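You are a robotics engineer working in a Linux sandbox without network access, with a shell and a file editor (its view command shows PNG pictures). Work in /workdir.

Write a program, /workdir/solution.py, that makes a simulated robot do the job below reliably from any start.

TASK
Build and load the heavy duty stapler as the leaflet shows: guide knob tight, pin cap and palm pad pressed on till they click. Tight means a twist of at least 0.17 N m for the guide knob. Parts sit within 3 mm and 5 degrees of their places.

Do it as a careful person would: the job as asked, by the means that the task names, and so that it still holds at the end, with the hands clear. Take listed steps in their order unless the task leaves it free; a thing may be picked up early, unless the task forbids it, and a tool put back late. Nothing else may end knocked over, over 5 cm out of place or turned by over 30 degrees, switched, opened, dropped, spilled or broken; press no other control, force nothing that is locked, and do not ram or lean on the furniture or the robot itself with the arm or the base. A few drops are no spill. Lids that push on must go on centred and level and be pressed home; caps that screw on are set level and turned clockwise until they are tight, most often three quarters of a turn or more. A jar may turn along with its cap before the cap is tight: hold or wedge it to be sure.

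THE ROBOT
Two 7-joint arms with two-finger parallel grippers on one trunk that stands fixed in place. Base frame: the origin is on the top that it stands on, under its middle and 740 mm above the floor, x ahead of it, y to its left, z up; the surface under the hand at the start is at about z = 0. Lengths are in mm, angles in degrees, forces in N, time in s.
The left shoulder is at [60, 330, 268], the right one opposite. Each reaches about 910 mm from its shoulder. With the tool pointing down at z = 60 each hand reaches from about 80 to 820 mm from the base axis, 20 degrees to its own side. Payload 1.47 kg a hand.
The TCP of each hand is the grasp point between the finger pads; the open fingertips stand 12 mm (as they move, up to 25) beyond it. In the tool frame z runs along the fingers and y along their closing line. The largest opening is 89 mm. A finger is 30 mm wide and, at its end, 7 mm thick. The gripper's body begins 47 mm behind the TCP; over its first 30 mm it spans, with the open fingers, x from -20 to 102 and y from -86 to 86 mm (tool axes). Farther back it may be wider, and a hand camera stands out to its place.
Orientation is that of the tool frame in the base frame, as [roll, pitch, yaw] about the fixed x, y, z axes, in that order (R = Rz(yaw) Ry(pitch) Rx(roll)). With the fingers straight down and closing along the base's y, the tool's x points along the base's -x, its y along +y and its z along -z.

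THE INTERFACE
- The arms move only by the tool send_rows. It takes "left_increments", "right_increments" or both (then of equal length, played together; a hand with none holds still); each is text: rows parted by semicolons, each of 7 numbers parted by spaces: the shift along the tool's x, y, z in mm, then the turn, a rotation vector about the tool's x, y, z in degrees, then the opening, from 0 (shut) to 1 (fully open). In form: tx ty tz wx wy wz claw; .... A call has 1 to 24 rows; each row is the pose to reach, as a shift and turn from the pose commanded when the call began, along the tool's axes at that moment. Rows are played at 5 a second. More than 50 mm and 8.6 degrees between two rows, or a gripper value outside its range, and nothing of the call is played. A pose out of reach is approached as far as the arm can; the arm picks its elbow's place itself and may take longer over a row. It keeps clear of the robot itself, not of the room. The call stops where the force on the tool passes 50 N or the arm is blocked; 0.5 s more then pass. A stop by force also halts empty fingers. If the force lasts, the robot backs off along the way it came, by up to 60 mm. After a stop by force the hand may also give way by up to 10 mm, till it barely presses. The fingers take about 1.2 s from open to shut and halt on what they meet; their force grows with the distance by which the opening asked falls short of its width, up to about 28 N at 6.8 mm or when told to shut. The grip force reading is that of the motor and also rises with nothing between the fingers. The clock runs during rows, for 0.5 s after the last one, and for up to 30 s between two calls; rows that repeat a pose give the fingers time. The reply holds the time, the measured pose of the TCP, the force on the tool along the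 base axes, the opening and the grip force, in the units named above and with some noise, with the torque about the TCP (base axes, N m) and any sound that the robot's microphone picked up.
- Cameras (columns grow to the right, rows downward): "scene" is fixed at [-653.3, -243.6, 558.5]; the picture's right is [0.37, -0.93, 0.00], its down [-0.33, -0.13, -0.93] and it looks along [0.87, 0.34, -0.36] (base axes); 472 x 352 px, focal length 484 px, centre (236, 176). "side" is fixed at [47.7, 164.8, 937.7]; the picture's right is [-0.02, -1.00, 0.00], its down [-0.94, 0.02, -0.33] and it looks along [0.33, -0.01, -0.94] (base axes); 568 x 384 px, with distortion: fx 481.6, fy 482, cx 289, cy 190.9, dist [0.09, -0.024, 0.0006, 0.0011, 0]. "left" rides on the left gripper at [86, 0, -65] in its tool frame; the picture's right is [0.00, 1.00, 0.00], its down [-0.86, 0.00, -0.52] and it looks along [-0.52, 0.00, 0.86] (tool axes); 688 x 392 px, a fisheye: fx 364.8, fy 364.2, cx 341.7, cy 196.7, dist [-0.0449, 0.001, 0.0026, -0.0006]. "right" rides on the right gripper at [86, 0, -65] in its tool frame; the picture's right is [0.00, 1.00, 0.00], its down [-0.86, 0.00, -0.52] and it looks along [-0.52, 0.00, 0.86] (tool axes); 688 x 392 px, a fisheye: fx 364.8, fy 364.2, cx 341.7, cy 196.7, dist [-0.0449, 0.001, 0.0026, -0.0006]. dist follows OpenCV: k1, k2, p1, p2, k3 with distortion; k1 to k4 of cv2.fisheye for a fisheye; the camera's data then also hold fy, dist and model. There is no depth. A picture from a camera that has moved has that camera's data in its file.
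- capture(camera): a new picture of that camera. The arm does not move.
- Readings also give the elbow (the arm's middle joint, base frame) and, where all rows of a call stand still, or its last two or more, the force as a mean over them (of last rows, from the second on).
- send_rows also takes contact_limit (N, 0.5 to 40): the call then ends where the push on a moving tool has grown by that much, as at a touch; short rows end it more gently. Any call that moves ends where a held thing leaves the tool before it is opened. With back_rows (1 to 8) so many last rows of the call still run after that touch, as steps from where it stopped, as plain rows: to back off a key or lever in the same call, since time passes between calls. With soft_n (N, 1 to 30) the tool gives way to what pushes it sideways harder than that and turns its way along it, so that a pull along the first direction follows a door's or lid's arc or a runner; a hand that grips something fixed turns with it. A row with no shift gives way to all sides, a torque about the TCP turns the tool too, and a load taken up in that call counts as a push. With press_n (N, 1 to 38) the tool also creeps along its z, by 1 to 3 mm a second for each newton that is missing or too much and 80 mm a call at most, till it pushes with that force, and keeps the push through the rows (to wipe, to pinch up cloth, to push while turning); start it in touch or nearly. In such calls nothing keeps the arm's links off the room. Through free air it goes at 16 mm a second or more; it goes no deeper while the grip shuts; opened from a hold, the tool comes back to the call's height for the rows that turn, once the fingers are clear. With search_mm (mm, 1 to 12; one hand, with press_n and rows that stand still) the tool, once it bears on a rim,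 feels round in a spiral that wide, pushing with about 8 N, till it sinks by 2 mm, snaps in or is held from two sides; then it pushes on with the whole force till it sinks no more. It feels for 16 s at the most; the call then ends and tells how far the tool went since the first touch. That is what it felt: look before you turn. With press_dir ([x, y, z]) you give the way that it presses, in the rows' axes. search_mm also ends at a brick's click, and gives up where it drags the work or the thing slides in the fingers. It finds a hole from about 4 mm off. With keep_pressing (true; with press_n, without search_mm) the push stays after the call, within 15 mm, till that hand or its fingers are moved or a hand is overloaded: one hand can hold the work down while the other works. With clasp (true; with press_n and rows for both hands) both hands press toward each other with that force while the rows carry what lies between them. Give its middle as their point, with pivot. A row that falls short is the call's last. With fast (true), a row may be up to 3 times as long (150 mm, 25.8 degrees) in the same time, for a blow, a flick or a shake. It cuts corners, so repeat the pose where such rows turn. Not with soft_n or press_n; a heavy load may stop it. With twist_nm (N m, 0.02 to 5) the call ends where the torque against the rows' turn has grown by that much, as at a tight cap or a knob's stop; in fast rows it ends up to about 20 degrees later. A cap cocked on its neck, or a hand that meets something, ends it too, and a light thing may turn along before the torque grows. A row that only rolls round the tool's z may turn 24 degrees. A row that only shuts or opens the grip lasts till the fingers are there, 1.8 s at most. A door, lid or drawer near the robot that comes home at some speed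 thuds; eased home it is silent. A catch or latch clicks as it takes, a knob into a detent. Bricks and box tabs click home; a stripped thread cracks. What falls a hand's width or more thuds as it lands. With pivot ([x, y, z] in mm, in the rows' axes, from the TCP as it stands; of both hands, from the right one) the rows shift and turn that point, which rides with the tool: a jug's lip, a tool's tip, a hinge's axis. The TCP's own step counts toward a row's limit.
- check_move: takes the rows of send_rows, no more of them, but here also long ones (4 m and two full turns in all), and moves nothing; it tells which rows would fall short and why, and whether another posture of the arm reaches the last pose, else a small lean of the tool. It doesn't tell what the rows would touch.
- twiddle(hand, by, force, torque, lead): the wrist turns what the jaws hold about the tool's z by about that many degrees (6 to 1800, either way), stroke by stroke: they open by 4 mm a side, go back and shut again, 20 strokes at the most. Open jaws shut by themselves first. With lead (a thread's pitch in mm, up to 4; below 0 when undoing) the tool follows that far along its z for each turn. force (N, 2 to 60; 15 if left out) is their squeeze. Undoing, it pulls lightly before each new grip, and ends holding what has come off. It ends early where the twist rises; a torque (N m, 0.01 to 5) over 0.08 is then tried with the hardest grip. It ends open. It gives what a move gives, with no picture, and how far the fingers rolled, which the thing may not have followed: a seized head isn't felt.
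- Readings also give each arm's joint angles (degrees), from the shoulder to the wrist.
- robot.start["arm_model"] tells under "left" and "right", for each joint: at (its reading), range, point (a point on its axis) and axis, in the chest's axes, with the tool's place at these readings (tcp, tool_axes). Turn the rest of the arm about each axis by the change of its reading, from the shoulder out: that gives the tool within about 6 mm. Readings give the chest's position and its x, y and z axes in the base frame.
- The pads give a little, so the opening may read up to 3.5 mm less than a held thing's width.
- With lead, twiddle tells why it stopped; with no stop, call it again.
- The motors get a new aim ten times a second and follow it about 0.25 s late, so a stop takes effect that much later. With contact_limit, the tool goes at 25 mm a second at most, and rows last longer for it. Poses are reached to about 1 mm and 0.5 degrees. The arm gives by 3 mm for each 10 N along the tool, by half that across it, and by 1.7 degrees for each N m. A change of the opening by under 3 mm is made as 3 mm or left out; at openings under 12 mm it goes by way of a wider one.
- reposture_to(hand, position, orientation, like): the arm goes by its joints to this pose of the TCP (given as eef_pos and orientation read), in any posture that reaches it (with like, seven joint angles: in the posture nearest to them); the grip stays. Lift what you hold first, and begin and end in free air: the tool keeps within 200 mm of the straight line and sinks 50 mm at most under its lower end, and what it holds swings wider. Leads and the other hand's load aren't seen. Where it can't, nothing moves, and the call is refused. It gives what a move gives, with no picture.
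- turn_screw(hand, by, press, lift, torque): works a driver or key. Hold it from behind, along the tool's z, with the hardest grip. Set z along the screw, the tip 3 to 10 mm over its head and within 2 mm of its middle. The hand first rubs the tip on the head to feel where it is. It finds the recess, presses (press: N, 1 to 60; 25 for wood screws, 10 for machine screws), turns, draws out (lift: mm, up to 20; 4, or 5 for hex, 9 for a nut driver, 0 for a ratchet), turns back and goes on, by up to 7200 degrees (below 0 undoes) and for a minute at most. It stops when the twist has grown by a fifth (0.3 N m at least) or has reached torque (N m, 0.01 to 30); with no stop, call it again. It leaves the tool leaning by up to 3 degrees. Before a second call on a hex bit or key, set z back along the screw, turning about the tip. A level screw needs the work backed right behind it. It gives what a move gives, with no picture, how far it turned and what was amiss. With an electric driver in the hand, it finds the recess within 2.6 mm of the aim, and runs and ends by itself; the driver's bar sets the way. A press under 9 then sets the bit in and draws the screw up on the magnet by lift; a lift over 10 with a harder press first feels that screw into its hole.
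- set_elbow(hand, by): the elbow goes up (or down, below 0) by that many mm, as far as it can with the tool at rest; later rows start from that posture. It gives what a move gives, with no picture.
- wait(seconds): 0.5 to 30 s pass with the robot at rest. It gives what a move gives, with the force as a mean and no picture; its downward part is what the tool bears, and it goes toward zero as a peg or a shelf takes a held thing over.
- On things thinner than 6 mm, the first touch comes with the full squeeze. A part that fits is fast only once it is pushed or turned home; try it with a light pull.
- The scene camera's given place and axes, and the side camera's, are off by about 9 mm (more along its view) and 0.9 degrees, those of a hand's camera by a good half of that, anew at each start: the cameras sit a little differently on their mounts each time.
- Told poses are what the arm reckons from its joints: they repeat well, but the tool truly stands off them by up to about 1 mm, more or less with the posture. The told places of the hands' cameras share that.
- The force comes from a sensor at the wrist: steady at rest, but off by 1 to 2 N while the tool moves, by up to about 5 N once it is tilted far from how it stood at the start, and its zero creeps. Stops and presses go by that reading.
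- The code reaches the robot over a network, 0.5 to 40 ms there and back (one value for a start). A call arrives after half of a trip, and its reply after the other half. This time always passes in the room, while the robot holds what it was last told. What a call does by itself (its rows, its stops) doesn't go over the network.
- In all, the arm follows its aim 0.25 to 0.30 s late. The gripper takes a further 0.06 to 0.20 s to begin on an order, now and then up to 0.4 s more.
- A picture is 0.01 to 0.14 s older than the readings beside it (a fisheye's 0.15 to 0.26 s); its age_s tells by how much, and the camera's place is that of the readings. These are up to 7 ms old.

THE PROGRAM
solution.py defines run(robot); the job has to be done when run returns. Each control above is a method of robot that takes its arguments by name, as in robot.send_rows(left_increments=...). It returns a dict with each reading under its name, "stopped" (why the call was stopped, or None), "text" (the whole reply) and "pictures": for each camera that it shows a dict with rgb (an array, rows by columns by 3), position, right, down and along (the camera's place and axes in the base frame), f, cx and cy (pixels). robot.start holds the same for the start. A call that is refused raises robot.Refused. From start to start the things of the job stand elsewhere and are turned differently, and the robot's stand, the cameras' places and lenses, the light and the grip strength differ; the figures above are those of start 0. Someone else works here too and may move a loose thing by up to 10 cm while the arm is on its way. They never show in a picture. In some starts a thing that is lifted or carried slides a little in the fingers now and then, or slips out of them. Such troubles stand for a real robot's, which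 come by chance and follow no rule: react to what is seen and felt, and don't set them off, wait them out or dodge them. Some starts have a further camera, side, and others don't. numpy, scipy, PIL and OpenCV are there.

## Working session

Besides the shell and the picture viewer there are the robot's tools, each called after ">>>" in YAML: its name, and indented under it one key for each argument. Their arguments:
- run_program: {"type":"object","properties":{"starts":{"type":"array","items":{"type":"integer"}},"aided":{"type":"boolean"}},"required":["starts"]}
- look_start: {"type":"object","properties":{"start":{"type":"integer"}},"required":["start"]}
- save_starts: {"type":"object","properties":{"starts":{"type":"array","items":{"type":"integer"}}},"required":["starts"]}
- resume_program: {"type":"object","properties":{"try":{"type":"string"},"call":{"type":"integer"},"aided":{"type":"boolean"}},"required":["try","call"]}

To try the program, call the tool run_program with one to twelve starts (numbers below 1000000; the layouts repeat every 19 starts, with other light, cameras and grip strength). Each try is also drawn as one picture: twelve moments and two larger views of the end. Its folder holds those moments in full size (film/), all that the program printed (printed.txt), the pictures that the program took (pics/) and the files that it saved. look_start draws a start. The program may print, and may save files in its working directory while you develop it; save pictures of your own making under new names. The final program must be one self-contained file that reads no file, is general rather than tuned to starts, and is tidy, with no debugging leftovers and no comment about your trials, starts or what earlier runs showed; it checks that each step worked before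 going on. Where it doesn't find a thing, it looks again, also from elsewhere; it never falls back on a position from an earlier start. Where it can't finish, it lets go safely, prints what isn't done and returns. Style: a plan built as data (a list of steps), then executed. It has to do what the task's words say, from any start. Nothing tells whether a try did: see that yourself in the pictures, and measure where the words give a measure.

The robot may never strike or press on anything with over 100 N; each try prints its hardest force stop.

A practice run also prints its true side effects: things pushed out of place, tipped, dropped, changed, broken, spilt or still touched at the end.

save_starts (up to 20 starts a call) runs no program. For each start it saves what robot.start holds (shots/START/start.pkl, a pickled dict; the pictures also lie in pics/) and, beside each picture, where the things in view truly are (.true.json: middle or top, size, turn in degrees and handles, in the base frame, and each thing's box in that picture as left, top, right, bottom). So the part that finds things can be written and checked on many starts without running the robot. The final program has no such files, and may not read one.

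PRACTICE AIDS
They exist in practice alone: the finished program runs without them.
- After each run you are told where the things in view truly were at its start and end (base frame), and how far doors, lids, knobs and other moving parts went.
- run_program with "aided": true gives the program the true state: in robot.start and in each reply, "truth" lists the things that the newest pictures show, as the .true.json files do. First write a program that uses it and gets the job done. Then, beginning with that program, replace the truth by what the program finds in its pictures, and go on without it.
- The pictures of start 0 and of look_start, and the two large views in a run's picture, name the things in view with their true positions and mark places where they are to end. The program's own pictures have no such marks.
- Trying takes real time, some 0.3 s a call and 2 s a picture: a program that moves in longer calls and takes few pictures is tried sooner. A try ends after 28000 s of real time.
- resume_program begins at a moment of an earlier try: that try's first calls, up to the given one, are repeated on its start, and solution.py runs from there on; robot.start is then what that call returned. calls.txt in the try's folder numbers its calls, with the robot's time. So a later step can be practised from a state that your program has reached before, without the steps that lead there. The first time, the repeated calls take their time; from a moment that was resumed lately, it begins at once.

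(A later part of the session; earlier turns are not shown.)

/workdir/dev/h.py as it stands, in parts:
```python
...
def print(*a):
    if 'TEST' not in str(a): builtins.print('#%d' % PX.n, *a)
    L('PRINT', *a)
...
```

```bash
cd /workdir && sed -n 1480,1963p solution.py
```

```text
@dataclass(eq=False)
class Step:
    """One part's way into the stapler.

    home: its pose in the frame of the thing that it goes `on`.  way: the offsets from there that it passes, up to
    where it comes to rest under a light push.  key: its point that most needs to be in place.
    loose: how many of the parts just before it can still be knocked out of their places.
    """
    name: str
    shape: Shape
    pinches: list
    on: str
    home: np.ndarray
    way: list
    actions: list
    key: tuple = (0, 0, 0)
    loose: int = 1


class Job:
    """The hands, what they know of the scene, and the actions that the steps are made of."""

    def __init__(self, robot, plan):
        readings = dict(robot.start)
        self.hand, self.helper = Hand(robot, "left", readings), Hand(robot, "right", readings)
        self.scene = Scene(self.hand, {step.name: step.shape for step in plan})
        self.plan, self.fastened, self.failed_grips = plan, set(), []
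        self.grasp, self.source, self.backing = None, None, None

    def home(self, step):
        return self.scene.places[step.on] @ step.home

    def waypoints(self, step):
        """The places that the part passes, and at last its home."""
        return apply(self.scene.places[step.on], step.home[:3, 3] + np.array([*step.way, (0, 0, 0)]))

    def on_its_way(self, step, place, first):
        """Whether a part at that pose is lined up between one of its waypoints and its home."""
        points = self.waypoints(step)
        return (norm(np.linspace(points[first], points[-1], 40) - place[:3, 3], axis=1).min() < 3
                and step.shape.apart(place, self.home(step))[1] < 10)

    def held(self):
        return self.hand.pose @ inv(self.grasp.tool)

    def is_fast(self, step):
        """Whether the held part may already be screwed or clicked on."""
        return any(step.way[-1]) and self.on_its_way(step, self.held(), -2)

    def carry(self, step, place):
        load = apply(inv(self.grasp.tool), step.shape.skin[::5])
        try:
            self.hand.travel(place @ self.grasp.tool, self.scene.bodies(), load)
        except NoWay:
            self.failed_grips.append(self.source @ self.grasp.tool)
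            raise

    def make_room(self, step):
        """If the base stands too near to the robot for work on its front, draw it off by the hinge's cheeks."""
        hand, scene = self.hand, self.scene
        base = scene.places["base"]
        front = pose(apply(base, (0, -82, 50))) @ downward(180)
        lack = next((y for y in range(0, 100, 5) if hand.arm.posture(shift(y=y) @ front) is not None), 0)
        goal = shift(y=lack + 5) @ base
        grasp = lack and Planner(hand.arm, BASE, base, scene.bodies("base"), []).best([CHEEKS], goal[None])
        if not grasp:
            return
        hand.grip(grasp.opening)
        hand.travel(shift(z=35) @ base @ grasp.tool, scene.bodies())
        if not hand.move(base @ grasp.tool, contact_limit=5):
            raise Trouble("the fingers met something")
        hand.grip(0)
        hand.move(goal @ grasp.tool, pace=5, contact_limit=25)
        scene.move_base(on_table(hand.pose @ inv(grasp.tool)))
        hand.grip(grasp.opening)
        hand.move(shift(z=40) @ hand.pose, pace=10)
        scene.inspect(ALL_SIDES[:2])

    def pick(self, step, grasp):
        hand, scene = self.hand, self.scene
        tool = scene.places[step.name] @ grasp.tool
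        self.failed_grips.append(tool)
        hand.grip(grasp.opening)
        hand.travel(pose(35 * way_out(tool)) @ tool, scene.bodies())
        if scene.search(step.name, [scene.picture()]).judge(scene.places[step.name], LEVEL / 3)[0] < 0.2:
            raise Trouble("it is no longer where it was")
        hand.move(tool, contact_limit=5)
        if apart(hand.pose, tool)[0] > 2.5:
            raise Trouble("the fingers met something")
        hand.grip(0)
        if hand.width < 4 or (abs(hand.width - grasp.width) > 3 and not grasp.rough):
            raise Trouble("the fingers did not close on it")
        miss = step_between(inv(grasp.tool), inv(hand.pose) @ scene.places.pop(step.name))
        grasp.tool = inv(nudged(inv(grasp.tool), miss * (1, 0, 1, 0, 1, 0)))
        self.grasp, hand.held_width = grasp, hand.width
        self.source = self.held()
        if not self.is_fast(step):
            self.withdraw(step)
        self.failed_grips.pop()
        scene.tried = []

    def way_back(self, step):
        """The shift after which the held part can be lifted: back along its way, or out from under the long parts."""
        scene, held = self.scene, self.held()
        if self.on_its_way(step, held, -3):
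            return self.waypoints(step)[-3] - held[:3, 3]
        roofs = [(scene.shapes[name], scene.places[name]) for name in scene.fitted
                 if scene.shapes[name].long and scene.places[name][2, 3] > held[2, 3] + 15]
        column = np.vstack([apply(held, step.shape.skin[::5]) + up * Z for up in range(10, 100, 5)])
        aside = scene.places["base"][:3, 0] * np.sign((inv(scene.places["base"]) @ held)[0, 3])
        return next((far * unit(aside + 0.2 * Z) for far in range(0, 45, 4)
                     if clearance(column + far * aside, roofs).min() > 8), 0 * Z)

    def withdraw(self, step):
        hand, back = self.hand, self.way_back(step)
        if not hand.move(pose(back) @ hand.pose, pose(back + 20 * Z) @ hand.pose, contact_limit=9):
            raise Trouble("it does not come free")

    def set_down(self, step, place):
        self.carry(step, shift(z=20) @ place)
        self.hand.weigh()
        self.hand.move(shift(z=-3) @ place @ self.grasp.tool, pace=2.5, contact_limit=3)
        self.let_go(step)

    def planner(self, step):
        scene = self.scene
        scene.locate(step.name)
        scene.tried.append(scene.places[step.name][:3, 3])
        return Planner(self.hand.arm, step.shape, scene.places[step.name], scene.bodies(step.name), self.failed_grips)

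    def rake(self, step, tool, pull):
        """Draw a part that the fingers cannot get round into the open, under the shut fingertips."""
        hand, scene = self.hand, self.scene
        hand.grip(0)
        hand.travel(pose(35 * way_out(tool)) @ tool, scene.bodies())
        if not hand.move(tool, contact_limit=5):
            raise Trouble("the fingers met something")
        hand.weigh()
        hand.move(shift(z=-8) @ tool, pace=2, contact_limit=3)
        hand.move(pose(pull - 2 * Z) @ hand.pose, pace=4, contact_limit=12)
        hand.move(pose(40 * way_out(tool)) @ hand.pose, pace=10)
        scene.places[step.name] = pose(0.7 * pull) @ scene.places[step.name]

    def put_aside(self, step, planner, must_turn=False):
        grasp = planner.to_table(step.pinches, must_turn) or planner.to_table(planner.rough_pinches(), must_turn)
        if grasp:
            self.pick(step, grasp)
            return self.set_down(step, grasp.goal)
        self.failed_grips.clear()
        stroke = not step.shape.long and planner.to_rake()
        if not stroke:
            raise Trouble("there is no room to take it")
        self.rake(step, *stroke)

    def take(self, step):
        """Pick the part up so that it can be fitted; one that lies wrong for that is first turned up on the table."""
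        helper = [(SHUT_HAND, self.behind_pin())] if Job.back_pin in step.actions else []
        for turns in range(6):
            planner = self.planner(step)
            goals = self.scene.places[step.on] @ pose(step.way[-1]) @ step.home @ planner.twins
            grasp = planner.best(step.pinches, goals, more=helper)
            if grasp:
                return self.pick(step, grasp)
            self.put_aside(step, planner, must_turn=turns > 0)
        raise Trouble("it does not stay the right way up")

    def look_at_load(self, step):
        """See how the part sits in the fingers now; tells how far it has slid."""
        view = self.scene.picture().among(self.scene.bodies())
        before = self.held()
        mark, place = find_in_fingers(step.shape, before, view)
        if mark < 0.1:
            raise Trouble("it sits askew in the fingers")
        self.grasp.tool = inv(place) @ self.hand.pose
        return apart(before, place)[0]

    def advance(self, step, goal, way, to_rest):
        """Bring the held part along `way` to the goal, feeling round for the opening if it catches.

        Gives the side offset at which it got there.
        """
        hand = self.hand

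        def short():
            return (goal - self.held())[:3, 3] @ way

        def go(offset, **limits):
            tool = pose(offset) @ goal @ self.grasp.tool
            return hand.move(tool, pace=np.clip(apart(hand.pose, tool)[0] / 8, 1, 2.5), **limits)

        rings = [apply(swing(Z, way) @ turn(a * Z), r * Y)
                 for r, n in ((1.2, 6), (2.4, 10)) for a in np.arange(n) * 360 / n]
        offset, offsets, nearest, slack = np.zeros(3), [], np.inf, 1.8 if step.shape.long else 2.4
        while True:
            if go(offset + 5 * to_rest * way, contact_limit=4) and to_rest and hand.wrench[:3] @ way > -1.5:
                raise Trouble("there is nothing for it to rest on")
            if short() > slack and (nearest == np.inf or step.shape.long):
                self.look_at_load(step)
            if short() < slack:
                return offset
            if short() < nearest - 1.5:
                nearest, offsets = short(), [offset + ring for ring in rings]
                if not step.shape.long and press({hand: way}, 7, lambda: short() < max(slack, nearest - 2.5)):
                    offset = (self.held() - goal)[:3, 3] + short() * way
                    continue
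                press({hand: way}, 0)
            hand.move(pose((short() - nearest - 3) * way) @ hand.pose)
            if not offsets or not go(offsets[0] - (nearest + 3) * way, contact_limit=4):
                raise Trouble(f"it catches {nearest:.0f} mm short")
            offset = offsets.pop(0)

    def line_up(self, step):
        """Carry the held part to where its way begins."""
        if not self.is_fast(step):
            self.carry(step, pose(self.waypoints(step)[0], self.grasp.goal[:3, :3]))

    def seat(self, step):
        """Bring the held part along its way to where it rests."""
        if self.is_fast(step):
            return self.hand.weigh()
        points, axes, offset = self.waypoints(step)[:-1], self.grasp.goal[:3, :3], np.zeros(3)
        if self.look_at_load(step) > 1:
            self.hand.move(pose(points[0], axes) @ self.grasp.tool)
        self.hand.weigh()
        for k, point in enumerate(points[1:], 1):
            offset += self.advance(step, pose(point + offset, axes), unit(point - points[k - 1]), k == len(points) - 1)

    def let_go(self, step):
        hand = self.hand
        press({hand: -Z}, 0)
        self.scene.places[step.name] = self.held()
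        hand.grip(self.grasp.width + 6)
        self.grasp = None
        hand.move(pose(40 * way_out(hand.pose)) @ hand.pose, pace=10)

    def screw_tight(self, step):
        """Turn the held knob clockwise, stroke by stroke, till it takes a firm twist."""
        hand = self.hand

        def roll(degrees, pace=23, **limits):
            angles = np.linspace(0, degrees, int(abs(degrees) / pace) + 2)[1:]
            return hand.nudge(*(np.r_[0, 0, 0, a * hand.pose[:3, 2]] for a in [*angles, degrees, degrees]), **limits)

        for _ in range(30):
            press({hand: -Z}, 4)
            if not roll(np.clip(hand.joints[6] + 100, 20, 180), twist_nm=0.1):
                twists = []
                while len(twists) < 6 or (len(twists) < 24 and 0.06 < np.mean(twists[-6:]) < FIRM_TWIST):
                    roll(2)
                    twists.append(-hand.wrench[3:] @ hand.pose[:3, 2])
                if np.mean(twists[-6:]) > TIGHT + 0.02:
                    self.fastened.add(step.name)
                    return roll(-1)
            hand.grip(self.grasp.width + 10)
            roll(-np.clip(80 - hand.joints[6], 20, 180))
            centre = self.waypoints(step)[-1] + (reach_of(self.grasp.width) + 3.5) * Z
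            hand.move(pose(centre) @ downward(heading(hand.pose[:, 0])))
            hand.weigh()
            hand.grip(0)
            hand.held_width = self.grasp.width
        raise Trouble("it does not get tight")

    def behind_pin(self):
        places = self.scene.places
        return fingertip_pose(apply(places["hinge pin"], PIN.high * Z), -places["base"][:3, 0], downward(320, -45))

    def back_pin(self, step):
        """Set the other hand's shut fingers against the pin's head."""
        base, helper, tool = self.scene.places["base"], self.helper, self.behind_pin()
        self.backing = pose(14 * base[:3, 0] + 160 * Z) @ tool
        joints = helper.arm.posture(self.backing)
        if joints is None:
            raise Trouble("the right hand cannot reach the pin")
        helper.grip(0)
        helper.reposture(self.backing, joints)
        helper.move(shift(z=-120) @ self.backing)
        helper.move(shift(z=-160) @ self.backing, contact_limit=5)
        helper.weigh()
        helper.move(pose(-6 * base[:3, 0]) @ tool, pace=2, contact_limit=3)
        if apart(helper.pose, tool)[0] > 5:
            raise Trouble("the right hand did not find the pin's head")

    def stand_back(self, step=None):
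        if self.backing is not None:
            backing, self.backing = self.backing, None
            self.helper.move(pose(14 * self.scene.places["base"][:3, 0]) @ self.helper.pose, backing)
        self.helper.reposture(PARKED, self.helper.arm.posture(PARKED))

    def press_home(self, step):
        """Press on the part's top with shut fingers till it clicks."""
        hand = self.hand
        home = self.home(step)
        way, top = -home[:3, 2], self.waypoints(step)[-2] + step.shape.high[2] * home[:3, 2]
        tool = fingertip_pose(top, way, self.scene.places["base"] @ downward(180, -40 if way[2] > -0.5 else 0))
        hand.grip(0)
        hand.travel(pose(30 * Z - 12 * way) @ tool, self.scene.bodies())
        hand.move(pose(-12 * way) @ tool, contact_limit=5)
        hand.weigh()
        hand.move(pose(4 * way) @ tool, pace=2, contact_limit=3)
        pushes = {hand: way} | ({} if self.backing is None else {self.helper: -way})
        if not hand.heard_click:
            press(pushes, HARDEST_PRESS, lambda: hand.heard_click or (hand.pose - tool)[:3, 3] @ way > 7)
        if hand.heard_click:
            self.fastened.add(step.name)
        press(pushes, 0)
        hand.move(pose(-12 * way) @ hand.pose, pose(40 * Z - 12 * way) @ hand.pose, pace=10)
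        if step.name not in self.fastened:
            raise Trouble("it did not click")

    def measure(self, step, views):
        """Measure a part that should be at home, unless it is loose and shows better near by; gives the mark."""
        scene = self.scene
        home = scene.places[step.name] = self.home(step)
        search = scene.search(step.name, views)
        there = max((search.judge(home, leeway) for leeway in (LEVEL, FREE)), key=mark_of)
        elsewhere = there if step.name in self.fastened else scene.examine(step.name, views)
        mark, scene.places[step.name] = elsewhere if elsewhere[0] > max(there[0] + 0.08, SURE) else there
        return mark

    def is_home(self, step):
        place, home = self.scene.places[step.name], self.home(step)
        distance, tilt = step.shape.apart(place, home)
        return (max(distance, norm(apply(place, step.key) - apply(home, step.key))) < 2.8 and tilt < 5
                and (step.name in self.fastened or not any(step.way[-1])))

    def shows_home(self, step, views):
        needed = FAINT if step.name in self.fastened else GOOD if step.shape.long else LIKELY
        return self.measure(step, views) > needed and self.is_home(step)

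    def inspect(self, step, spots):
        """Close views of these spots of the stapler, in which the thing that the part goes on is measured."""
        scene = self.scene
        views = scene.inspect(spots)
        if step.on != "base":
            scene.places[step.on] = scene.search(step.on, views).judge(scene.places[step.on], FREE)[1]
        return views

    def check(self, step):
        """See that the part is at home."""
        spots = apply(inv(self.scene.places["base"]) @ self.home(step), step.shape.spots)
        if not self.shows_home(step, self.inspect(step, [(spot, 180) for spot in spots])):
            raise Trouble("it is not seen in its place")
        self.scene.fitted.append(step.name)
        self.failed_grips = []

    def uncover(self, step):
        """Take a long part off the stapler, since it hides what is under it."""
        if step.shape.long and self.scene.places.get(step.name, np.eye(4))[2, 3] > 55:
            self.put_aside(step, self.planner(step))

    def review(self, step):
        """Look the stapler over before a step goes on: an earlier part that has left its place must be fitted anew."""
        views, k = self.inspect(step, ALL_SIDES), self.plan.index(step)
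        for earlier in self.plan[max(k - step.loose, 0):k]:
            mark = self.measure(earlier, views)
            if earlier.name in self.scene.fitted and (mark < -0.05 or (mark > LIKELY and not self.is_home(earlier))):
                self.uncover(step)
                self.scene.fitted = [other.name for other in self.plan if other.name in self.scene.fitted
                                     and earlier.name not in (other.name, other.on)]
                raise Trouble(f"the {earlier.name} has left its place")
        return views

    def take_stock(self, step):
        """After a trouble, find the part and see how things stand; it may be at home after all."""
        if step.name in self.fastened:
            return self.check(step)
        self.scene.locate(step.name)
        if not self.is_home(step):
            self.uncover(step)
        views = self.review(step)
        if apart(self.scene.places[step.name], self.home(step))[0] < 5 and self.shows_home(step, views):
            self.scene.fitted.append(step.name)

    def recover(self, step):
        """Get both hands empty and clear; a held part goes back to where it was taken from."""
        hand = self.hand
        if hand.heard_click and Job.press_home in step.actions:
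            self.fastened.add(step.name)
        if self.backing is not None:
            self.stand_back()
        if self.grasp and not hand.held_width and not step.shape.long and self.on_its_way(step, self.held(), 0):
            self.scene.places[step.name] = self.home(step)
        if self.grasp and hand.held_width:
            try:
                if not self.is_fast(step):
                    self.withdraw(step)
                    self.set_down(step, self.source)
            except Trouble as trouble:
                print(f"{step.name}: {trouble}")
            if self.grasp and hand.held_width:
                self.let_go(step)
        self.grasp = None
        hand.grip(max(hand.opening, hand.width + 6))
        if hand.pose[2, 3] < 180:
            way = way_out(hand.pose) if can_back_out(hand.pose, self.scene.bodies()) else Z
            hand.move(pose(30 * way) @ hand.pose, pace=10)

    def steps_left(self):
        return [step for step in self.plan if step.name not in self.scene.fitted]

    def work(self):
        """Carry out the steps in their order; after a trouble, get clear, take stock and go on from there."""
        troubles, upset = [], None
        while self.steps_left():
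            step = self.steps_left()[0]
            try:
                if upset:
                    self.recover(upset)
                    if troubles.count(step) >= MOST_TROUBLES:
                        return
                    upset = None
                    if troubles.count(step) % 2 == 0:
                        self.scene.survey()
                    self.take_stock(step)
                else:
                    if not self.scene.surveys:
                        self.scene.survey()
                    for action in [Job.make_room, *step.actions, Job.check]:
                        action(self, step)
            except Trouble as trouble:
                print(f"{step.name}: {trouble}")
                upset = upset or step
                troubles.append(step)
                if troubles.count(step) > MOST_TROUBLES + 1:
                    return


# ---------------------------------------------------------------- the plan

LAY_IN = [Job.take, Job.line_up, Job.seat, Job.let_go]
STRIP_PINCHES = [Pinch((0, 0, 5), X, 13, (3.5,)), Pinch((0, 0, 0), Y, 45, (4, 1, -2, -4)),
                 Pinch((0, 17, 5), X, 13, (3.5,), lean=-1)]
STRIP_WAY = [(0, 2.5, 36), (0, 2.5, 4), (0, 0, 4), (0, 0, 0)]

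PLAN = [
    Step("anvil", ANVIL, [Pinch((0, 0, 0), Y, 26, (3, 1.5, 0)), Pinch((0, 0, 0), X, 36, (3, 1.5, 0))],
         "base", shift(0, -124, 23), [(0, 0, 22), (0, 0, 0)], LAY_IN),
    Step("paper guide", GUIDE, [Pinch((0, 0, -4), X, 80, (4, 1)), Pinch((0, 0, -2), Y, 28, (1.8,), (0, -26, 26))],
         "base", shift(0, -78, 23), [(0, 0, 30), (0, 0, 0)], LAY_IN),
    Step("guide knob", KNOB,
         [Pinch((0, 0, 7), X, 25.4, (9, 5, 2), (0,), lean=0), Pinch((0, 0, 7), X, 25.4, (5, 2, 0), lean=-1)],
         "base", shift(0, -78, 35), [(0, 0, 25), (0, 0, 6)],
         [Job.take, Job.line_up, Job.seat, Job.screw_tight, Job.let_go]),
    Step("return spring", SPRING, [Pinch((0, 0, 6), X, 18, (7, 4))],
         "base", shift(0, -51, 36), [(0, 0, 30), (0, 0, 0)], LAY_IN, loose=0),
    Step("magazine", MAGAZINE,
         [Pinch((0, y, -3.5), X, 22, (6, 3, 0)) for y in (0, -35, 35, -70, 70)]
         + [Pinch((0, -128.2, 10), Y, 13.5, (9, 5), lean=-1),
            Pinch((0, 0, -3.5), Z, 13, (8, 4, 0, -4), lean=-1, ahead=X)],
         "base", shift(0, 0, 64), [(0, -1.5, 40), (0, -1.5, 15), (0, -1.5, 5), (0, 0, 5), (0, 0, 0)], LAY_IN,
         key=(0, 118, 4)),
    Step("front strip", STRIP, STRIP_PINCHES, "magazine", shift(0, -98.2, 3), STRIP_WAY, LAY_IN),
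    Step("rear strip", STRIP, STRIP_PINCHES, "magazine", shift(0, -52.8, 3), STRIP_WAY, LAY_IN, loose=2),
    Step("pusher", PUSHER, [Pinch((0, -21, 5), X, 13, (3.5,)), Pinch((0, 0, -4.5), Y, 72, (4, 1, -2))],
         "magazine", shift(0, 6.2, 3.5), [(0, 2.5, 34), (0, 2.5, 14), (0, 0, 14), (0, 0, 0)], LAY_IN, loose=3),
    Step("lever", LEVER,
         [Pinch((0, y, 7 - 0.1 * y), X, 33, (8, 5, 2)) for y in (0, -40, 40, -75)]
         + [Pinch((0, y, 7.2 - 0.1 * y), unit((0, 0.1, 1)), width, (4, 0, -4), (0,), lean=20, ahead=side * X,
                  only_fits=True) for y, width in ((17, 14.5), (-55, 15)) for side in SIDES]
         + [Pinch((0, -27, -12), Y, 12, (14, 8, 0), lean=-1), Pinch((0, 120, -20), Y, 35, (14, 8, 0), lean=-1)],
         "base", shift(0, -2.5, 89), [(0, 0, 42), (0, 0, 11), (0, 0, 0)], [Job.review, *LAY_IN],
         key=(0, 120.5, -21), loose=4),
    Step("hinge pin", PIN, [Pinch((0, 0, 28.5), X, 18.6, (8, 5), (12,), lean=20, ahead=Y),
                            Pinch((0, 0, 2), X, 7.6, (3, 1.5), lean=-1)],
         "base", pose(HINGE + 1.6 * X) @ turn(90 * Y), [(68, 0, 30), (68, 0, 0), (0, 0, 0)], LAY_IN),
    Step("pin cap", CAP, [Pinch((0, 0, 2), X, 20, (5,), (10, -10, 0), lean=90),
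                          Pinch((0, 0, 0), X, 20, (4, 1), lean=-1)],
         "base", pose(HINGE - 31.5 * X) @ turn(-90 * Y), [(-22, 0, 25), (-22, 0, 0), (-1.8, 0, 0)],
         [Job.take, Job.line_up, Job.back_pin, Job.seat, Job.let_go, Job.press_home, Job.stand_back]),
    Step("palm pad", PAD, [Pinch((0, 0, -2.5), X, 38, (3, 1.5))],
         "lever", shift(0, -117, 32.5), [(0, 0, 24), (0, 0, 2)], [Job.review, *LAY_IN, Job.press_home], loose=0),
]


def run(robot):
    job = Job(robot, PLAN)
    try:
        job.stand_back()
        job.work()
        job.hand.move(raised(job.hand.pose, CLEAR_HEIGHT))
    except Trouble as trouble:
        print(f"A hand cannot get clear: {trouble}")
    left = ", ".join(step.name for step in job.steps_left())
    print(f"Not done: {left}" if left else "The stapler is built and loaded.")
```

```bash
cd /workdir && rm -rf runs/0[0-4]*/pics; python3 - <<'E'
import random, os
prev=[440158, 525963, 149004, 414207, 701683, 648049, 73245, 857947, 67192, 927782]
print(sorted(p%19 for p in prev), 94680%19, 947920%19)
used={int(d.split('start')[1]) for d in os.listdir('runs') if 'start' in d and d.split('start')[1].isdigit()}
random.seed(51)
lay=[l for l in range(19) if l not in (3,10) and l not in [p%19 for p in prev]]
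rest=[p%19 for p in prev]; random.shuffle(rest)
lay=(lay+rest)[:12]
s=[19*random.randint(600,50000)+l for l in lay]
print(lay, s, used&set(s))
E
cp solution.py dev/solution_051.py; rm -rf dev/src_051; cp -r src dev/src_051; md5sum solution.py
```

```text
[0, 2, 4, 5, 6, 7, 8, 12, 13, 16] 3 10
[1, 9, 11, 14, 15, 17, 18, 4, 12, 16, 2, 13] [922204, 877980, 693910, 663266, 794538, 437777, 741170, 834009, 459945, 493009, 357183, 514324] set()
f978e1520d3c2c738dffdc9a348390e2  solution.py
```

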